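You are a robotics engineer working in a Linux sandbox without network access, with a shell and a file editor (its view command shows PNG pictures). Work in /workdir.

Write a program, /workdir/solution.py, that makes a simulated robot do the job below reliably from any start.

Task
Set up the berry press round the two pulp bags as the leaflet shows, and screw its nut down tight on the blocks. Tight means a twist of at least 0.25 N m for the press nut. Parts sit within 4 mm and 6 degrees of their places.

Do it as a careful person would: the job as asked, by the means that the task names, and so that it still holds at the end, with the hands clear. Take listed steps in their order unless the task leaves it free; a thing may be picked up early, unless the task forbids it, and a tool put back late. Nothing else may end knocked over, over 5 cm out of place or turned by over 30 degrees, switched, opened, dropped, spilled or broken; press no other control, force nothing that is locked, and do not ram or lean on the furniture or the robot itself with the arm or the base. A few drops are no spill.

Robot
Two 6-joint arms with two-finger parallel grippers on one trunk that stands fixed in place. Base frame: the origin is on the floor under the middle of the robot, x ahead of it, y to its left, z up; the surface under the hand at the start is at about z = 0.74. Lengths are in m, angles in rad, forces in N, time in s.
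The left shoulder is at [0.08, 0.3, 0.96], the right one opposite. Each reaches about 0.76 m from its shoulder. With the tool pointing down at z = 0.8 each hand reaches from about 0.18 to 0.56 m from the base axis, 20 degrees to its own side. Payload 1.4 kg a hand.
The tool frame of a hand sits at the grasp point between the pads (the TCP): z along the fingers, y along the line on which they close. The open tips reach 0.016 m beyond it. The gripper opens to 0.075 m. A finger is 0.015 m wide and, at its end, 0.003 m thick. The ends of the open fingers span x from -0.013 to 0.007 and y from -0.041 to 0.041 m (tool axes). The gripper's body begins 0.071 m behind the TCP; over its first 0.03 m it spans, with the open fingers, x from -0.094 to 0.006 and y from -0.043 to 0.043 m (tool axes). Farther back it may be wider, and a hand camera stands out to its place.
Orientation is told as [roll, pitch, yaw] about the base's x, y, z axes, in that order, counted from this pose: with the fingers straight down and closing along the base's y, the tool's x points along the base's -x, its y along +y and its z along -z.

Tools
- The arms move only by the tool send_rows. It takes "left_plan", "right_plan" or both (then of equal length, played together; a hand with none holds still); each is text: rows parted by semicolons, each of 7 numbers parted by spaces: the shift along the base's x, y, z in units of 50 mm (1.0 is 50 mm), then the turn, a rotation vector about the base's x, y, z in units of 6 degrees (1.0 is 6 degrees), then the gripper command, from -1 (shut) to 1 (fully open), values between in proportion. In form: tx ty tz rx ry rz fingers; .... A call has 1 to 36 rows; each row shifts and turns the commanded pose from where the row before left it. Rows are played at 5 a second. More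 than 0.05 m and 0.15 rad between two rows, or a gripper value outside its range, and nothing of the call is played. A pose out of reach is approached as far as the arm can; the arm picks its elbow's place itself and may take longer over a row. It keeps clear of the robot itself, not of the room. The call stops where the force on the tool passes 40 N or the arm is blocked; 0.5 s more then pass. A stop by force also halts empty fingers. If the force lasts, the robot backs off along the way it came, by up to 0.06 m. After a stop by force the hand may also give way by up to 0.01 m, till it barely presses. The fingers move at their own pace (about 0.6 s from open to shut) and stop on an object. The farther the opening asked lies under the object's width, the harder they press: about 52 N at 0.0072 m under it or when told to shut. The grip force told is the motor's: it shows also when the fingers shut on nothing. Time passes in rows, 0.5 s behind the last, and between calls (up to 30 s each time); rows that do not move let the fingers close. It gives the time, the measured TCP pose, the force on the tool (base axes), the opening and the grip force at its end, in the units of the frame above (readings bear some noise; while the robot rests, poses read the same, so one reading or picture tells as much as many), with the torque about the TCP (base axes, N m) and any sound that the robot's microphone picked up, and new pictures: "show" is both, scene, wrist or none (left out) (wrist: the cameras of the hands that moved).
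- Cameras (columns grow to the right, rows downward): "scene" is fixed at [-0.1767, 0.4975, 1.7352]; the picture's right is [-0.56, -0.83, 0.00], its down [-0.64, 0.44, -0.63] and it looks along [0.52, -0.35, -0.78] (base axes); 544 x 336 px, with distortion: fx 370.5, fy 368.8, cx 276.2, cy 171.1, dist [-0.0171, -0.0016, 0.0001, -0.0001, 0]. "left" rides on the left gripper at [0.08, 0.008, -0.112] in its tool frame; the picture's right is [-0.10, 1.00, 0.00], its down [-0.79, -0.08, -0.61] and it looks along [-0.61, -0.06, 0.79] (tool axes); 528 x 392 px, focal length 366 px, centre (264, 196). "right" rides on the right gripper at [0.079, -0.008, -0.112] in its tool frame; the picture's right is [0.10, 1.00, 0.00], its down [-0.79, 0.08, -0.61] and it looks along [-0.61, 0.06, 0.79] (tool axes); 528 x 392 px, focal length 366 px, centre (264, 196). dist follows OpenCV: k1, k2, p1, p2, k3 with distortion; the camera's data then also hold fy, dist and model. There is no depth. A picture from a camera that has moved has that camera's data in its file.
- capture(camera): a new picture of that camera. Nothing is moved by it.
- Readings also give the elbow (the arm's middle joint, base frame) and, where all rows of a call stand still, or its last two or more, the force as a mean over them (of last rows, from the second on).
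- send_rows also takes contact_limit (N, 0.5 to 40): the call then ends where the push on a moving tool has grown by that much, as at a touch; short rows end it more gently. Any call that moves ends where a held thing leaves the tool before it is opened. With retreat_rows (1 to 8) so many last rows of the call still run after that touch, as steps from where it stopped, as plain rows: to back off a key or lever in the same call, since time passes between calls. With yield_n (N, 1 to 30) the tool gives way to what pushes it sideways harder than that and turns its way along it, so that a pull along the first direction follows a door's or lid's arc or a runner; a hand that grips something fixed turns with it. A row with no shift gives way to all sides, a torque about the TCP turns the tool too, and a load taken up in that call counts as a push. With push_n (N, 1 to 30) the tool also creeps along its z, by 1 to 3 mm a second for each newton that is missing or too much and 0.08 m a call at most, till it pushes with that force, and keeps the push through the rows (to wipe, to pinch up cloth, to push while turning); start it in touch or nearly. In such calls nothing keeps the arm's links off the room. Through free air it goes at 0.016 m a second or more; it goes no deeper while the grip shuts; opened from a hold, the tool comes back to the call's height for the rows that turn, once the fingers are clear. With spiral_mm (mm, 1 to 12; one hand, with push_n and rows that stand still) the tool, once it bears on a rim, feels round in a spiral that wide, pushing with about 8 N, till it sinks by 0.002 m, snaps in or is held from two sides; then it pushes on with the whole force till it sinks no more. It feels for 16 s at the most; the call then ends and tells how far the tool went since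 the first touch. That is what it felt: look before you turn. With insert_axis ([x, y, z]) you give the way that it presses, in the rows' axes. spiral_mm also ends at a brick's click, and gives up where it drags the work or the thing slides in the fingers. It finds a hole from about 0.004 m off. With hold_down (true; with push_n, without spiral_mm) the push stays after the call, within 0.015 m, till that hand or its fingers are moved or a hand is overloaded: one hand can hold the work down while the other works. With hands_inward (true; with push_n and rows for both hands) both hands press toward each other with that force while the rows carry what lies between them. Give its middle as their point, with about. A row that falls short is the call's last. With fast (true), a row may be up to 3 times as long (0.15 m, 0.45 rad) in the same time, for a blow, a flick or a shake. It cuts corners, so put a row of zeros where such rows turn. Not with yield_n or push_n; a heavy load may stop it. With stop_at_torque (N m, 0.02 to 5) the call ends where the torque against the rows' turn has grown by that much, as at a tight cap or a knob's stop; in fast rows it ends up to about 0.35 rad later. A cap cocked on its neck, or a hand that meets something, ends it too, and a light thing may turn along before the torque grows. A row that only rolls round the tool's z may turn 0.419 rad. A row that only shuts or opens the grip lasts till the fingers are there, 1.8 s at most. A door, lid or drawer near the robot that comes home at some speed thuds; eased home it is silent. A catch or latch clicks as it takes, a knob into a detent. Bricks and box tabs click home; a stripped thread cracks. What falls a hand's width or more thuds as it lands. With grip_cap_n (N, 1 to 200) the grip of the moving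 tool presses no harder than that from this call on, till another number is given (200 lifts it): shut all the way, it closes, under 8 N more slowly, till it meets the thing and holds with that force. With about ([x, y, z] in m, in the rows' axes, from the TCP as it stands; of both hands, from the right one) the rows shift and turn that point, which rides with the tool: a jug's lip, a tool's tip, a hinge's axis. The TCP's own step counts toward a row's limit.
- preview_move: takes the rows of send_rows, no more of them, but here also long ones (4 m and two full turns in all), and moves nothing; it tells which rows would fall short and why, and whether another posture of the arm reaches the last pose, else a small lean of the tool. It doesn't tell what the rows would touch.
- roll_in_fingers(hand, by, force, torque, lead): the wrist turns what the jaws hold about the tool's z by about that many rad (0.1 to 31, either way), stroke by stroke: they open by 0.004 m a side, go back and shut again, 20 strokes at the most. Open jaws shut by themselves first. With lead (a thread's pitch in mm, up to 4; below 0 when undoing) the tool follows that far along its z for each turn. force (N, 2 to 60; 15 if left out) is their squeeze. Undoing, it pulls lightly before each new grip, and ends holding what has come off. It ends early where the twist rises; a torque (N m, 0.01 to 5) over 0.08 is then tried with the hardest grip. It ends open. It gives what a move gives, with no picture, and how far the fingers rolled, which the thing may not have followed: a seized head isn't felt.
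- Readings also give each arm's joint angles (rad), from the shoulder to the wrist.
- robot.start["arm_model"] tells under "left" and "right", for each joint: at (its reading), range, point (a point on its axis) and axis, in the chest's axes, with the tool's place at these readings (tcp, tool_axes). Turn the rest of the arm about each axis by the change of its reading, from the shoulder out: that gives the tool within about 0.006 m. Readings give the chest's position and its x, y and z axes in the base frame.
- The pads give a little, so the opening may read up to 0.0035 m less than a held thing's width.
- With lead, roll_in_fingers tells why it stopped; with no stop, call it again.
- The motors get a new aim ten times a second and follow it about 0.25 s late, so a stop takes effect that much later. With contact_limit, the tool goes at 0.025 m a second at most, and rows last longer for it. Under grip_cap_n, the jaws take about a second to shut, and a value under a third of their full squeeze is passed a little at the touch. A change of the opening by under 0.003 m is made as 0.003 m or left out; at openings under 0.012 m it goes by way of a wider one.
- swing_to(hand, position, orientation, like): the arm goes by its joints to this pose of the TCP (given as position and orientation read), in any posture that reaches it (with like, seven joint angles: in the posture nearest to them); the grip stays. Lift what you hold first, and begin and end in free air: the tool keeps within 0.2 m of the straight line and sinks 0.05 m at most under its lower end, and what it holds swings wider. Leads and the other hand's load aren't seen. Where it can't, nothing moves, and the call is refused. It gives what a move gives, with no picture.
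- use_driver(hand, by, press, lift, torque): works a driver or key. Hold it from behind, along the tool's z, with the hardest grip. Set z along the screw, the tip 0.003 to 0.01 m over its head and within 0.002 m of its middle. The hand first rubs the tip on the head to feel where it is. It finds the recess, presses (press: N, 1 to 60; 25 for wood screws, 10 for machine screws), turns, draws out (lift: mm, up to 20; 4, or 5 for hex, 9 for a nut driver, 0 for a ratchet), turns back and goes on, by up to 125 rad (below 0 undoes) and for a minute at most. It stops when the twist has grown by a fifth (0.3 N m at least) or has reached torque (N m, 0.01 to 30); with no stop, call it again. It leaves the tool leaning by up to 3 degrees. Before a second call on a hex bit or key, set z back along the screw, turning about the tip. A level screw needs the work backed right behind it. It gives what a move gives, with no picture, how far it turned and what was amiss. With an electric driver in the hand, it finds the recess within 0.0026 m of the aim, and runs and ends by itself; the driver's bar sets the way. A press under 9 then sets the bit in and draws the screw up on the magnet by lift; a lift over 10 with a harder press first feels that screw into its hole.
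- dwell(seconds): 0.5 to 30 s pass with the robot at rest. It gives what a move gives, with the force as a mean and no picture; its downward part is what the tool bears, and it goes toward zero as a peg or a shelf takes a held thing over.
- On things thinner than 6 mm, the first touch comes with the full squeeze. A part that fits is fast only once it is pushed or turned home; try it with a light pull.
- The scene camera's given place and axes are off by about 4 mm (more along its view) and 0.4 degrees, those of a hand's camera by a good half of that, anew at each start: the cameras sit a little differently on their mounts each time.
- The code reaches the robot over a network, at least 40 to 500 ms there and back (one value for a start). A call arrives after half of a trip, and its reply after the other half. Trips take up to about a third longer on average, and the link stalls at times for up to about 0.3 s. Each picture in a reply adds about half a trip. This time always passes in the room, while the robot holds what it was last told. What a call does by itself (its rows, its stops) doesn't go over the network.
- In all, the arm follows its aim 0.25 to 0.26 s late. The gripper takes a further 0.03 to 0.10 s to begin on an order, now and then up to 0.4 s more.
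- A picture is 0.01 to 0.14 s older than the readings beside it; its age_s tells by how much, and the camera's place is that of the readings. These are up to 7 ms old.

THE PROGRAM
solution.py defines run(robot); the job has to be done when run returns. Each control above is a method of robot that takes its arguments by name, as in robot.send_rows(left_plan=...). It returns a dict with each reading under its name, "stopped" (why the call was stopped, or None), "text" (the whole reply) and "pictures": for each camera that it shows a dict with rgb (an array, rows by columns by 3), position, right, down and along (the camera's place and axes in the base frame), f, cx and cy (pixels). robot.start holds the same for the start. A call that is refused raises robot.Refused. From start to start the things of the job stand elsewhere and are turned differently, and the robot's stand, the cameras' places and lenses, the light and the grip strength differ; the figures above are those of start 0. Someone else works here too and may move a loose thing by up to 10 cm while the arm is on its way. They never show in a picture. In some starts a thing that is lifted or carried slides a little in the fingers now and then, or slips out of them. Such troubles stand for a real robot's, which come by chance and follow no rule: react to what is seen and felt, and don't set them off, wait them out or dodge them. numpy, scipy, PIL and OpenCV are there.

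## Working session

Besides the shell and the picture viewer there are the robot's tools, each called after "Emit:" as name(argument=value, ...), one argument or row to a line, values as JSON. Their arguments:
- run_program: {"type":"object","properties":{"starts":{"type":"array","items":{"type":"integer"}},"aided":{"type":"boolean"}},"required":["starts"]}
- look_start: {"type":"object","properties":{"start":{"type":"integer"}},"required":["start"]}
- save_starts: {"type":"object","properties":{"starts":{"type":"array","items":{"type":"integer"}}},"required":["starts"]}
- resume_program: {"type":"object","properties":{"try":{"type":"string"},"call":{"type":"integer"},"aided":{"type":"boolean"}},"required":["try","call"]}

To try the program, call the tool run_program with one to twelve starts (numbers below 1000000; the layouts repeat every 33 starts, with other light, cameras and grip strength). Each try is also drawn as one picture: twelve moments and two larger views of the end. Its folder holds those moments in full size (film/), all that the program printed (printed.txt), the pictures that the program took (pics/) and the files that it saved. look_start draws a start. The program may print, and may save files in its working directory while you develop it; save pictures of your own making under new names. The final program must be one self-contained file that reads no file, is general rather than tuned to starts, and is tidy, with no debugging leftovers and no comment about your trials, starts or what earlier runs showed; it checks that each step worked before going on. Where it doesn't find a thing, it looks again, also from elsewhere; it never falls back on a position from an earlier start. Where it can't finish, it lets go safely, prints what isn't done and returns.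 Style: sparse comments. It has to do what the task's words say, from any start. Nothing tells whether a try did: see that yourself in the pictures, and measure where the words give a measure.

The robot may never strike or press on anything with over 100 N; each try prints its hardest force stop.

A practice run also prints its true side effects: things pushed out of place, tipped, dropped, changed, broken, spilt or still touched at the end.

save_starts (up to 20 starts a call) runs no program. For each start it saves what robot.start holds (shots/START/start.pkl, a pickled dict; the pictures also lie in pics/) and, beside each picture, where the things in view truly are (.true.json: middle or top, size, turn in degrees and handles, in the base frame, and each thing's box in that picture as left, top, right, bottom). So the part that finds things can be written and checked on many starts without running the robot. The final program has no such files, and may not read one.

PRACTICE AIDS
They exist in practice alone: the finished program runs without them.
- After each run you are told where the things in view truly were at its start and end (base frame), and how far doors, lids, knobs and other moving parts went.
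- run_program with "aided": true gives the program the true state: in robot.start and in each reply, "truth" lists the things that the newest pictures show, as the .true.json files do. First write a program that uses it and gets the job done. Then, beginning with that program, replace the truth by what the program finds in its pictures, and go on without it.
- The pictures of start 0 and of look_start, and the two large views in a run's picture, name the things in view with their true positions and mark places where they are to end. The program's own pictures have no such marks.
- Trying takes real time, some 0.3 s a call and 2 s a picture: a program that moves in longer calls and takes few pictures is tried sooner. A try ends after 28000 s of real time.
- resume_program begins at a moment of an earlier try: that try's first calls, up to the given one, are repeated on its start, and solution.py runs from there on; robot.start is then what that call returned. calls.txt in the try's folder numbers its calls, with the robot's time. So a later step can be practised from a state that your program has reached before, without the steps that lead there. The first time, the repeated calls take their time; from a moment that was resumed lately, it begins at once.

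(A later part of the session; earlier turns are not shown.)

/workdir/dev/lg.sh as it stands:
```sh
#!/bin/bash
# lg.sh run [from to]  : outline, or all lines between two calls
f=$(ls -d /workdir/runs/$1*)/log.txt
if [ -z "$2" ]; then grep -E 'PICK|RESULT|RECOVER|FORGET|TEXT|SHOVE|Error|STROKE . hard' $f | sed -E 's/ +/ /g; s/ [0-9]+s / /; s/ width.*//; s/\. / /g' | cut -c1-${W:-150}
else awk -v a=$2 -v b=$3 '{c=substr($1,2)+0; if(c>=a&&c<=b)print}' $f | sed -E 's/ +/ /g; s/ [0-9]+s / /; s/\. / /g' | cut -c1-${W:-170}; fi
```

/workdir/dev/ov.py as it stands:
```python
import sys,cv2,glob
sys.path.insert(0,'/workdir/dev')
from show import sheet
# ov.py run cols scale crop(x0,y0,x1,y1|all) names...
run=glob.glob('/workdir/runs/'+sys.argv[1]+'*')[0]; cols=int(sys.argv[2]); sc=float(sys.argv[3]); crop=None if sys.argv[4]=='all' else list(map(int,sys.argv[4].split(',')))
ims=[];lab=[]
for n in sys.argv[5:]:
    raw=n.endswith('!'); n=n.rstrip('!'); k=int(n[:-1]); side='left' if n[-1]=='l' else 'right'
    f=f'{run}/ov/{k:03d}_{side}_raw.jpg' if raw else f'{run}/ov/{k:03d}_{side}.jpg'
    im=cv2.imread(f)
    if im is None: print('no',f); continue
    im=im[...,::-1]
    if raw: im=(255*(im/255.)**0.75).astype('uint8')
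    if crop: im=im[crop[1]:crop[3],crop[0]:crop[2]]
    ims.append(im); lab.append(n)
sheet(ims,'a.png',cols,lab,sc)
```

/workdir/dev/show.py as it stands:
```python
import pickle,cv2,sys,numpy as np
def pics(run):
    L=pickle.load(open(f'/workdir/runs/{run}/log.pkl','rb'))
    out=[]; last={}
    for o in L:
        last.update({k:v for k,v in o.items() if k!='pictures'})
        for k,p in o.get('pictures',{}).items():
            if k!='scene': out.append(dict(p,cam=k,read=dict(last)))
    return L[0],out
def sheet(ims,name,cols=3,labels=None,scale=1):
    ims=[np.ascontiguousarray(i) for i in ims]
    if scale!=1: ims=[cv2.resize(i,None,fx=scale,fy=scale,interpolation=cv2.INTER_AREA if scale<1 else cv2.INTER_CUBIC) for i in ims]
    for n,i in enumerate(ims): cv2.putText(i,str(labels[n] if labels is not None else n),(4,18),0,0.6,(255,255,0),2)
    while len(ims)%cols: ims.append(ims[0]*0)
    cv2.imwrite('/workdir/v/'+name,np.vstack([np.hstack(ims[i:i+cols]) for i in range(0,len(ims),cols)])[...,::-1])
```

```bash
cd /workdir && W=160 dev/lg.sh 037_start155 | head -24; n=$(grep -m1 "RECOVER the bag" runs/037_start155/log.txt | cut -d' ' -f1 | tr -d c); W=150 dev/lg.sh 037_start155 $((n-26)) $((n+22)) | grep -v trial
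```

```text
c0 RECOVER 
c6 PICK bag(572,227,771 y86 l0) left grip [34 34 42.] tilt 49
c23 RESULT bag [0.4 -0.3 0.4|-0.1 0.0 0.1] misfit 0.14
c23 PICK bag(445,-145,771 y-163 l0) left grip [ 35 -26 50.] tilt 49
c54 RECOVER the bag doesn't go down
c66 RESULT bag [0.1 -0.4 0.0|0.0 -0.1 0.1] stop
c75 PICK bag(466,-111,771 y-113 l0) right grip [ 35 -26 50.] tilt 49
c94 RESULT bag [0.2 -1.6 0.4|0.0 0.0 -0.5] misfit 0.42
c94 PICK half(555,384,787 y107 l0) left grip [69 16 98.] tilt 21
c114 RESULT half [0.8 1.0 -0.1|0.4 0.0 -0.3] misfit 0.32
c114 PICK half(625,-286,788 y106 l0) right grip [ 70 -11 98.] tilt 35
c135 RESULT half [-0.2 -0.4 -0.1|0.0 0.0 -0.2] stop
c135 PICK half(519,-218,788 y-174 l0) right grip [70 11 98.] tilt 35
c155 RESULT half [-0.9 -0.1 0.4|-0.2 -0.0 0.1] misfit 0.25
c155 PICK staple(349,-140,766 y78 l0) left grip [ 0 1 48.] tilt 48
c173 RESULT staple [-0.0 -1.0 0.6|0.2 0.1 -0.5] misfit 0.29
c173 PICK staple(334,-205,766 y77 l0) right grip [ 0 6 50.] tilt 28
c193 RESULT staple [-0.7 -0.4 -0.1|0.3 -0.0 0.1] misfit 0.21
c193 PICK board(389,409,758 y162 l0) left grip [34 23 40.] tilt 42
c213 RESULT board [1.6 0.1 -0.0|-0.3 -0.4 -0.1] misfit 0.39
c213 PICK board(358,214,758 y78 l0) left grip [34 5 34.] tilt 0
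c230 RESULT board [1.2 1.1 0.4|-0.1 -0.1 0.1] stop
c230 PICK board(358,241,759 y18 l0) right grip [ 34 -23 39.] tilt 49
c246 RESULT board [-0.1 0.3 -0.2|-0.6 -0.4 0.2] misfit 0.13
c28 move l 4 [-0.6 0.6 -2.4|0.1 0.5 0.0] F [ 3 -4 -1.] op 70.4
c29 move l 4 [-1.2 0.8 -2.7|0.1 0.3 -0.0] F [ 5 -6 -2.] op 70.4
c30 move l 4 [-0.7 -0.4 -0.7|0.1 -0.0 0.2] F [ 0 0 -3.] op 70.4
c32 move l 4 [0.7 0.4 0.6|0.2 0.1 0.1] F [ 0 0 -7.] op 50.2
c32 see l bag n143 e0.81 c0.91 [-0.8 0.4 -1.3|-0.0 -0.1 -0.1] BAD:staple BAD:staple
c32 PUT bag -1 [0.54 0.038 0.785] cost 0.0
c33 move l 8 [-0.8 -0.4 -0.5|-0.5 0.3 0.1] F [ 0 0 -6.] op 50.2
c33 see l bag n143 e0.68 c0.88 [0.1 0.1 -0.4|-0.0 0.1 -0.0] 
c33 see l bag n141 e0.67 c0.90 [2.0 0.2 0.8|0.0 2.5 -0.2] 
c34 move r 1 [-0.1 -0.4 1.8|-0.3 -0.3 -0.2] F [-7 -1 -0.] op 0.0
c35 see lr bag n216 e0.70 c0.86 [0.1 0.1 -0.4|-0.0 0.1 -0.0] 
c35 see lr bag n213 e0.67 c0.87 [0.9 0.2 0.2|0.0 1.0 -0.1] 
c36 move l 4 [0.3 -0.6 2.3|-0.1 0.0 -0.2] F [ 0 -1 -1.] op 50.2
c37 see lr bag n214 e0.63 c0.85 [0.0 0.0 -0.1|0.0 0.1 0.0] 
c37 see lr bag n211 e0.59 c0.86 [1.0 0.1 0.4|0.1 1.3 0.1] 
c38 move l 4 [-0.2 -1.0 1.4|-0.1 0.0 -0.1] F [-3 3 -1.] op 50.2
c39 move l 4 [0.4 -0.2 1.3|-0.0 0.0 -0.0] F [ 0 -1 0.] op 50.2
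c40 move l 4 [3.0 -1.3 5.0|-0.0 -1.4 0.4] F [-4 -1 3.] op 50.2
c41 see lr bag n211 e0.60 c0.83 [0.0 0.0 -0.0|-0.0 0.0 0.0] 
c41 see lr bag n211 e0.57 c0.85 [1.6 0.3 0.6|-0.1 1.9 -0.0] 
c42 move l 4 [-0.4 0.5 -1.1|0.2 -0.3 0.3] F [-1 -2 -4.] op 50.2
c43 see lr bag n213 e0.59 c0.83 [-0.2 0.0 0.1|0.0 -0.0 0.1] 
c43 see lr bag n210 e0.60 c0.85 [1.7 0.4 0.7|-0.2 2.2 0.0] 
c44 move l 4 [0.3 0.0 -0.6|0.3 -0.2 0.2] F [-2 2 -5.] op 50.2
c45 move l 4 [3.4 -1.8 6.4|-0.0 -1.4 0.5] F [-5 -2 5.] op 50.2
c46 see lr bag n211 e0.60 c0.84 [0.1 0.0 -0.1|-0.0 0.0 0.0] 
c46 see lr bag n207 e0.58 c0.85 [2.0 0.5 0.7|-0.2 2.7 0.1] 
c47 move l 4 [0.6 0.2 -0.0|-0.0 -0.2 0.1] F [-2 -0 -5.] op 50.2
c48 see lr bag n213 e0.61 c0.84 [-0.0 -0.0 0.1|0.0 -0.0 0.0] 
c48 see lr bag n212 e0.58 c0.85 [1.6 0.3 0.7|-0.2 1.9 0.0] 
c49 move l 4 [-0.3 0.6 -1.6|0.1 0.1 -0.1] F [-1 1 -6.] op 50.2
c50 move l 4 [0.3 0.0 -0.6|0.2 0.2 0.1] F [-2 2 -6.] op 50.2
c51 move l 4 [3.6 -2.1 7.1|-0.2 -1.6 0.2] F [-4 -4 4.] op 50.2
c52 see lr bag n211 e0.60 c0.83 [0.1 -0.0 -0.1|0.0 0.1 0.0] 
c52 see lr bag n210 e0.59 c0.85 [1.4 0.2 0.4|-0.1 1.7 -0.0] 
c53 move l 4 [-0.0 -0.3 -0.7|-0.3 -0.1 -0.1] F [-1 0 -6.] op 50.2
c54 see lr bag n213 e0.59 c0.84 [-0.1 0.0 0.0|-0.0 0.0 0.0] 
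c54 see lr bag n211 e0.58 c0.85 [1.8 0.4 0.8|-0.2 2.2 -0.2] 
c54 RECOVER the bag doesn't go down
c55 move l 4 [-2.5 -1.8 -3.0|-0.3 0.6 -0.4] F [ 1 -1 -6.] op 50.2
c55 PUT bag None [ 0.48 -0.077 0.74 ] cost 0.0
c56 move l 8 [-1.7 -0.4 0.6|0.1 0.2 -0.2] F [-3 3 -1.] op 50.2
c56 see l bag n143 e0.77 c0.88 [0.0 0.0 -0.0|-0.0 -0.0 -0.0] 
c57 move r 2 [0.8 -0.5 0.2|0.2 0.1 0.2] F [ 0 -0 0.] op 0.0
c58 see lr bag n230 e0.76 c0.88 [-0.1 -0.0 0.2|0.0 0.0 -0.0] 
c59 move l 4 [-1.0 -0.8 0.2|-0.1 0.3 -0.1] F [ 1 -1 -1.] op 50.2
c60 see lr bag n229 e0.77 c0.89 [-0.1 -0.0 0.1|0.0 -0.0 -0.0] 
c61 move l 4 [-0.6 -1.1 1.2|-0.2 0.2 0.0] F [-1 0 0.] op 50.2
c62 see lr bag n215 e0.72 c0.88 [-0.1 -0.0 0.2|0.0 -0.0 -0.0] 
c62 see lr bag n213 e0.72 c0.88 [-0.2 -0.1 0.5|0.0 -0.0 -0.1] 
c62 let go [0.0 0.0 1.4|-0.2 0.1 0.0]
c63 move l 1 [-1.0 0.7 -1.7|0.0 -0.0 -0.0] F [-2 5 -1.] op 50.2
c65 move l 4 [0.3 0.8 -3.0|-0.1 -0.1 -0.0] F [ 2 -3 -3.] op 59.2
c66 see lr bag n182 e0.74 c0.89 [0.2 0.4 0.0|0.0 -0.1 -0.0] 
c66 RESULT bag [0.1 -0.4 0.0|0.0 -0.1 0.1] stop
c67 move l 4 [0.3 0.3 -2.1|0.2 0.1 0.1] F [ 0 -0 -3.] op 59.2
c67 SURVEY
c68 move l 1 [-1.3 1.7 -0.6|0.3 -0.0 0.0] F [ 3 -0 2.] op 0.0
c69 move r 1 [-1.0 0.2 -0.4|0.0 0.2 -0.1] F [-2 -0 -2.] op 0.0
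c75 FOUND [ 0.27 -0.575 0.99 0.64 ] press(536,38,836 y1 l0) leaflet(810,316,873 y-82 l0) bag(466,-111,771 y-113 l0) bag(540,73,816 y91 l0) holder(341,
c75 PICK bag(466,-111,771 y-113 l0) right grip [ 35 -26 50.] tilt 49 width 49.9
c76 move l 1 [-0.1 0.4 -0.2|0.2 0.3 0.1] F [-2 -0 -1.] op 0.0
```

```bash
cd /workdir && python3 dev/ov.py 037_start155 2 1.25 all 52l 52r 52l! 52r!
```

```text
(no output)
```

View /workdir/v/a.png

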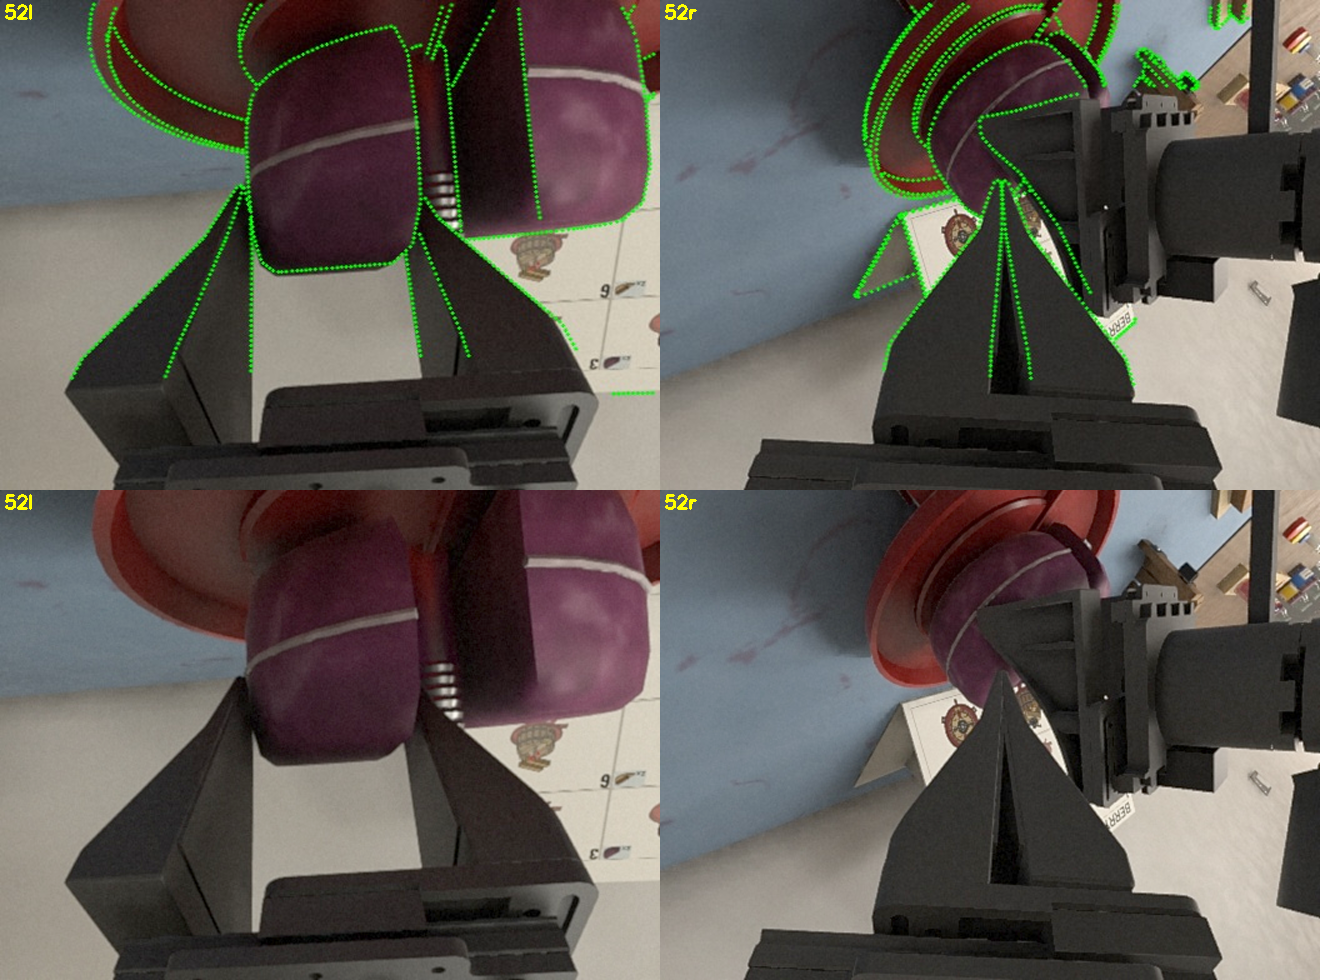

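```bash
cd /workdir && cat dev/t22.py; for r in 036_start142 036_start158; do n=$(grep -m1 "RECOVER the bag doesn" runs/$r/log.txt | cut -d' ' -f1 | tr -d c); grep -E "PICK bag" runs/$r/log.txt | cut -c1-120; W=130 dev/lg.sh $r $((n-8)) $n | grep -v trial; done
```

```text
import sys; ARGS=sys.argv[1:]; sys.argv=['x',ARGS[0]]
src=open('/workdir/dev/t18.py').read().split("if __name__")[0]; exec(src)
exec(os.environ.get('PATCH',''))
E=[]
for run in sorted(sum([glob.glob('/workdir/runs/%s*'%a) for a in ARGS[1:]],[])):
    log=open(run+'/log.txt').read().split('\n')
    def opening(n,side):
        op=0
        for l in log:
            m=re.match(r'c(\d+) \d+s +move (\w) .* op ([\d.]+)',l)
            if m and int(m[1])<=n and m[2]==side[0]: op=float(m[3])*MM
        return op
    for c in carries(run,kind):
        if 'stop' in c['res']: continue
        name=os.path.basename(run)
        try: j=offline(name,c['pick'])
        except Exception as e: continue
        sc=j.scene; arm=j.arms[c['side']=='right']; sees=sorted(set(c['sees']))
        def shots(n,s):
            for a in j.arms: a.opening=opening(n,a.side)
            return [shot_at(j,n,'left' if ch=='l' else 'right') for ch in s]
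        first=next(m['n'] for m in j.mot if m['n']>c['pick'] and m['load']==kind)
        stance(j,first-1); t=min(sc.of(kind),key=lambda t:norm(t.middle()-arm.hand()[:3,3])); j.focus=None
        sc.loosen(t,spread((3,3,0),(0,0,2))); es=[]
        for n,s in sees:
            if n<first: j.see(shots(n,s))
        stance(j,first-2); G=GRIPS[kind].T; held=inv(t.T)@arm.hand(); G=G[np.argmin(norm(gap(G,held)*(30,30,30,3,3,3))+(norm(G[:,:3,3]*1e3-c['p'])>1.5))]
        along=gap(pose(),inv(t.T@G)@arm.hand())*(1,0,1,0,1,0); held=inv(G@nudged(pose(),along)); arm.load=t; about=carried(held[:3,3])
        sc.put(t,held,about@FRESH_GRIP@about.T,arm)
        try:
            for n,s in sees:
                if first<=n<=c['go']: j.mind(arm,shots(n,s))
        except Setback as e: print(name,e); continue
        drift=gap(held@pose(p=G[:3,3]),t.T@pose(p=G[:3,3]))
        stance(j,c['go']); T=t.where(); arm.load=None
        side=min((1,-1)[:PARTS[kind]],key=lambda s:misfit(sc,t,s)); P=place_of(sc,kind,side)
        sc.put(t,flat(*T[:2,3],P[2,3],yaw_of(T)),LET_GO)
        for n,s in sees:
            if n>c['go']: es.append(j.see(shots(n,s))[t].edges); 
        C=pose(p=t.shape.centre); e=gap(T@C,t.T@C); e[[1,3,5]]*=side; E.append(e)
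        print(name[9:],c['side'][0],c['p'].astype(int),'drift',f6(drift),'err',f6(e),np.round(es,2),flush=True)
E=np.array(E); print('mean',f6(E.mean(0)),'rms',f6(np.sqrt((E**2).mean(0))))
c6 115s PICK bag(523,105,771 y69 l0) left grip [34. 34. 61.] tilt 28 width 47.2
c23 204s PICK bag(479,134,772 y98 l1) left grip [34. 34. 42.] tilt 49 width 47.2
c59 437s PICK bag(619,-189,772 y166 l2) right grip [36.  2. 50.] tilt 49 width 52.0
c72 569s PICK bag(620,-189,771 y166 l2) right grip [36.  3. 58.] tilt 56 width 52.0
c91 723s PICK bag(418,-191,772 y22 l0) right grip [36. -4. 44.] tilt 21 width 52.0
c112 882s PICK bag(397,-297,771 y-34 l0) right grip [ 35. -26.  42.] tilt 49 width 49.9
c160 1139s PICK bag(436,-181,771 y-101 l0) left grip [ 34. -34.  42.] tilt 49 width 47.2
c171 1210s PICK bag(535,-181,771 y-101 l0) right grip [36.  2. 43.] tilt 7 width 52.0
c195 1304s PICK bag(511,-401,771 y-106 l2) right grip [ 34. -35.  40.] tilt 63 width 47.2
c215 1392s PICK bag(482,-64,817 y-88 l1) left grip [ 34. -34.  42.] tilt 49 width 47.2
c130 move r 4 [0.3 -0.5 -0.5|-0.3 -0.0 -0.0] F [ 4 3 -5.] op 50.3
c131 move r 4 [1.9 -3.1 6.2|-0.3 -1.0 -1.5] F [-15 -7 9.] op 50.2
c132 see rl bag n179 e0.48 c0.81 [0.0 -0.0 0.0|0.0 -0.0 0.0] 
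c132 see rl bag n178 e0.50 c0.82 [0.4 0.1 0.9|-0.1 1.0 -0.2] 
c132 see rl bag n175 e0.48 c0.83 [3.4 -0.2 2.8|0.6 4.7 -1.0] 
c133 move r 4 [0.7 -0.4 0.4|0.1 0.0 -0.1] F [ 0 1 -6.] op 50.2
c134 see rl bag n177 e0.50 c0.82 [-0.1 0.0 0.1|-0.0 -0.2 0.0] 
c134 see rl bag n179 e0.51 c0.82 [-0.1 0.2 0.4|-0.1 -0.3 -0.0] 
c135 move r 4 [1.6 -2.1 7.3|-0.1 -1.3 -1.7] F [-14 -9 9.] op 50.2
c136 see rl bag n178 e0.50 c0.82 [0.1 0.0 0.0|-0.0 0.1 -0.1] 
c136 see rl bag n176 e0.52 c0.82 [0.8 -0.1 0.1|0.1 0.7 -0.1] 
c137 move r 4 [-0.3 1.5 1.5|0.2 -0.3 0.1] F [ 2 3 -6.] op 50.2
c138 see rl bag n179 e0.48 c0.83 [-0.0 0.0 0.0|-0.0 -0.1 -0.0] 
c138 see rl bag n178 e0.49 c0.83 [0.0 0.1 0.3|-0.1 -0.1 -0.0] 
c138 see rl bag n170 e0.48 c0.84 [2.5 0.0 3.4|1.0 4.3 -0.7] 
c138 RECOVER the bag doesn't go down
c6 82s PICK bag(563,125,771 y144 l0) right grip [34. 34. 51.] tilt 42 width 47.2
c57 468s PICK bag(510,119,771 y172 l1) left grip [ 35. -26.  42.] tilt 49 width 49.9
c80 638s PICK bag(538,-101,817 y-88 l1) left grip [ 34. -34.  42.] tilt 49 width 47.2
c103 774s PICK bag(538,-101,817 y-88 l1) left grip [ 34. -34.  42.] tilt 49 width 47.2
c145 1152s PICK bag(738,-264,771 y-63 l1) right grip [ 36. -11.  58.] tilt 56 width 52.0
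c165 1246s PICK bag(406,10,772 y11 l0) left grip [35. 26. 50.] tilt 49 width 49.9
c26 see rl bag n213 e0.65 c0.85 [-0.0 0.0 0.1|-0.0 0.0 -0.0] 
c26 see rl bag n215 e0.65 c0.85 [-0.1 0.1 0.3|-0.1 -0.0 0.0] 
c27 move r 4 [2.9 1.5 6.8|-0.3 -1.8 -0.6] F [-8 3 8.] op 49.3
c28 see rl bag n214 e0.67 c0.85 [0.0 0.0 -0.1|0.0 0.0 -0.0] 
c28 see rl bag n215 e0.67 c0.85 [-0.0 -0.0 -0.2|0.0 -0.1 -0.0] 
c29 move r 4 [0.9 -0.6 1.1|-0.2 -0.6 -0.3] F [-6 -1 -0.] op 49.3
c30 see rl bag n216 e0.67 c0.85 [0.0 0.0 0.1|-0.0 0.0 -0.0] 
c30 see rl bag n215 e0.67 c0.85 [-0.0 0.1 0.3|-0.1 -0.1 0.0] 
c31 move r 4 [3.1 1.4 7.1|-0.3 -1.6 -0.6] F [-13 1 9.] op 49.3
c32 see rl bag n215 e0.67 c0.85 [0.0 0.0 -0.1|-0.0 0.0 0.0] 
c32 see rl bag n217 e0.68 c0.85 [-0.0 0.0 -0.1|-0.0 -0.1 0.0] 
c33 move r 4 [0.3 -0.3 1.0|-0.2 -0.3 -0.2] F [-6 -2 -0.] op 49.3
c34 see rl bag n217 e0.67 c0.85 [-0.1 0.0 0.1|-0.0 -0.0 -0.0] 
c34 see rl bag n216 e0.67 c0.85 [-0.2 0.1 0.4|-0.1 -0.1 0.0] 
c34 RECOVER the bag doesn't go down
```

```bash
cd /workdir && export OMP_NUM_THREADS=1 OPENBLAS_NUM_THREADS=1 && (timeout 560 python3 dev/t22.py bag 037_start14 037_start15 > /tmp/a.txt 2>&1 & PATCH='SLIDES[0]=(0.2,0,0)' timeout 560 python3 dev/t22.py bag 037_start14 037_start15 > /tmp/b.txt 2>&1; wait); paste -d'\n' /tmp/a.txt /tmp/b.txt | sed -E 's/ +/ /g' | cut -c1-140
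```

```text
145 l [34 34 42] drift [-0.0 -1.4 0.0|0.0 0.7 0.4] err [-0.2 -0.3 -0.0|0.1 -0.2 0.2] [0.71]
145 l [34 34 42] drift [-0.1 -1.5 0.1|-0.0 0.9 0.4] err [-0.2 -0.3 0.1|0.2 -0.4 0.2] [0.72]
145 l [ 35 -26 50] drift [-1.3 0.5 -0.9|-0.1 0.1 -0.2] err [-2.7 -0.1 -0.4|-0.9 -0.3 4.1] [0.6]
145 l [ 35 -26 50] drift [-1.6 0.5 -0.6|-0.0 0.6 -0.3] err [-2.9 -0.0 -0.1|-0.9 -0.7 4.2] [0.6]
146 r [34 34 42] drift [-1.4 -1.3 1.3|-0.9 -0.4 0.2] err [-0.8 0.2 0.1|-0.5 -0.0 -0.1] [0.73]
146 r [34 34 42] drift [-1.5 -1.4 1.3|-0.9 -0.4 0.3] err [-0.8 0.2 0.2|-0.6 -0.1 -0.1] [0.72]
146 l [ 34 -34 42] drift [0.1 1.8 3.4|1.3 -0.4 -0.3] err [-2.1 0.7 1.2|-1.3 0.3 0.2] [0.62]
146 l [ 34 -34 42] drift [0.1 1.9 3.8|1.3 -0.3 -0.3] err [-2.2 0.9 1.4|-1.3 0.2 0.3] [0.62]
147 l [ 34 -34 42] drift [-0.8 0.5 1.3|-0.9 -0.1 -0.9] err [-0.2 -1.9 -2.1|-1.0 0.7 0.1] [0.64]
147 l [ 34 -34 42] drift [-0.9 0.5 2.1|-0.8 -0.1 -0.8] err [-0.5 -1.9 -1.7|-0.9 0.6 -0.0] [0.63]
147 l [35 26 50] drift [-0.7 -0.1 0.5|1.7 1.7 1.9] err [-0.5 0.0 -0.2|0.2 -0.6 0.6] [0.69]
147 l [35 26 50] drift [-0.7 -0.0 0.5|1.8 1.8 1.8] err [-0.5 0.0 -0.2|0.2 -0.7 0.6] [0.69]
148 r [34 34 42] drift [-0.8 -1.4 -0.4|-0.3 0.0 0.4] err [-1.3 0.3 -0.9|0.0 -0.4 0.7] [0.72]
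148 r [34 34 42] drift [-0.8 -1.4 -0.5|-0.3 0.1 0.4] err [-1.3 0.3 -0.9|0.0 -0.5 0.7] [0.72]
148 l [ 35 -26 50] drift [0.1 0.5 0.3|0.2 -0.0 -0.5] err [-4.0 -1.1 -4.4|-0.4 0.9 0.8] [0.63]
148 l [ 35 -26 50] drift [-0.3 0.9 1.9|0.1 2.0 -0.7] err [-4.9 -0.6 -2.7|-0.5 -1.1 1.1] [0.63]
149 r [ 34 -34 42] drift [0.0 1.7 0.5|0.7 0.1 -0.1] err [0.1 -0.4 0.4|-0.5 -0.1 -0.5] [0.73]
149 r [ 34 -34 42] drift [-0.0 1.8 0.5|0.7 0.2 -0.2] err [0.1 -0.4 0.3|-0.6 -0.2 -0.5] [0.73]
149 r [34 34 42] drift [0.6 -1.1 0.2|-0.6 0.1 -0.1] err [-2.3 -0.4 -0.9|-0.2 -0.8 2.9] [0.67]
149 r [34 34 42] drift [0.7 -1.1 0.3|-0.6 0.0 -0.1] err [-2.2 -0.4 -0.8|-0.1 -0.7 3.0] [0.66]
150 l [34 34 42] drift [0.3 -1.1 0.5|0.2 0.3 0.4] err [-0.3 0.1 -0.3|0.1 -0.3 0.3] [0.7]
150 l [34 34 42] drift [0.3 -1.1 0.6|0.2 0.4 0.4] err [-0.3 0.1 -0.2|0.1 -0.4 0.3] [0.7]
150 r [ 34 -34 42] drift [-0.2 0.8 1.0|-0.4 1.1 -0.6] err [-0.9 -0.6 0.1|-0.6 -0.2 0.0] [0.65]
150 r [ 34 -34 42] drift [-0.3 0.9 2.1|-0.2 0.9 -0.4] err [-0.8 -0.5 0.7|-0.9 0.3 -0.9] [0.67]
151 r [ 34 -34 42] drift [0.0 1.0 0.1|-0.9 0.7 -0.0] err [0.2 -0.2 -0.0|-0.8 -0.1 -0.1] [0.72]
151 r [ 34 -34 42] drift [-0.1 1.1 0.1|-1.0 0.8 -0.0] err [0.2 -0.1 -0.0|-0.7 -0.2 -0.0] [0.73]
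151 l [35 26 50] drift [-0.2 -0.8 -0.8|0.5 -0.2 0.2] err [-0.0 -0.2 -5.0|-0.1 0.9 -0.0] [0.72]
151 l [35 26 50] drift [-0.2 -0.8 -0.9|0.5 0.0 0.2] err [-0.1 -0.2 -5.0|-0.1 0.7 -0.0] [0.72]
155 l [34 34 42] drift [-1.1 -1.6 -0.2|0.2 0.6 0.0] err [-0.0 0.2 -0.8|-0.1 -0.4 0.3] [0.69]
155 l [34 34 42] drift [-1.3 -1.6 0.1|0.1 0.8 -0.0] err [-0.1 0.1 -0.7|-0.2 -0.6 0.2] [0.69]
155 r [ 35 -26 50] drift [-0.4 0.7 -0.4|-0.2 0.2 -0.4] err [-0.5 0.3 -2.7|-0.1 0.3 0.2] [0.65]
155 r [ 35 -26 50] drift [-0.5 0.7 -0.4|-0.3 0.2 -0.4] err [-0.5 0.3 -2.7|-0.1 0.4 0.2] [0.65]
156 l [ 34 -34 42] drift [0.2 1.3 0.3|0.3 0.2 0.1] err [0.2 0.2 -0.5|-0.4 -0.4 0.2] [0.73]
156 l [ 34 -34 42] drift [0.1 1.4 2.0|1.1 -0.5 0.2] err [-0.4 0.1 0.0|-0.8 0.2 -0.2] [0.73]
156 r [35 26 50] drift [0.5 -0.5 -1.1|-0.3 0.3 0.3] err [-2.6 -0.9 -2.3|0.1 -0.1 1.7] [0.65 0.69 0.73]
156 r [35 26 50] drift [0.6 -0.5 -1.4|-0.4 0.2 0.3] err [-2.5 -0.9 -2.4|0.1 -0.1 1.6] [0.64 0.68 0.73]
157 r [ 34 -34 42] drift [-0.2 1.6 -0.0|-0.1 0.3 0.0] err [-0.0 -0.0 -0.1|-0.5 -0.3 0.4] [0.74]
157 r [ 34 -34 42] drift [-0.3 1.6 -0.1|-0.1 0.5 0.1] err [-0.1 0.0 -0.1|-0.5 -0.4 0.4] [0.74]
157 r [34 34 42] drift [-0.6 -1.1 -0.7|0.1 -0.4 0.4] err [0.2 -0.9 -0.1|0.0 0.2 0.1] [0.7]
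157 r [34 34 42] drift [-0.8 -1.2 0.2|-0.1 -0.7 0.4] err [-0.3 -0.9 0.2|-0.0 0.4 0.1] [0.7]
mean [-0.9 -0.2 -0.9|-0.3 -0.0 0.6] rms [1.5 0.6 1.8|0.5 0.5 1.2]
mean [-1.0 -0.2 -0.7|-0.4 -0.2 0.6] rms [1.6 0.6 1.6|0.6 0.5 1.3]
```

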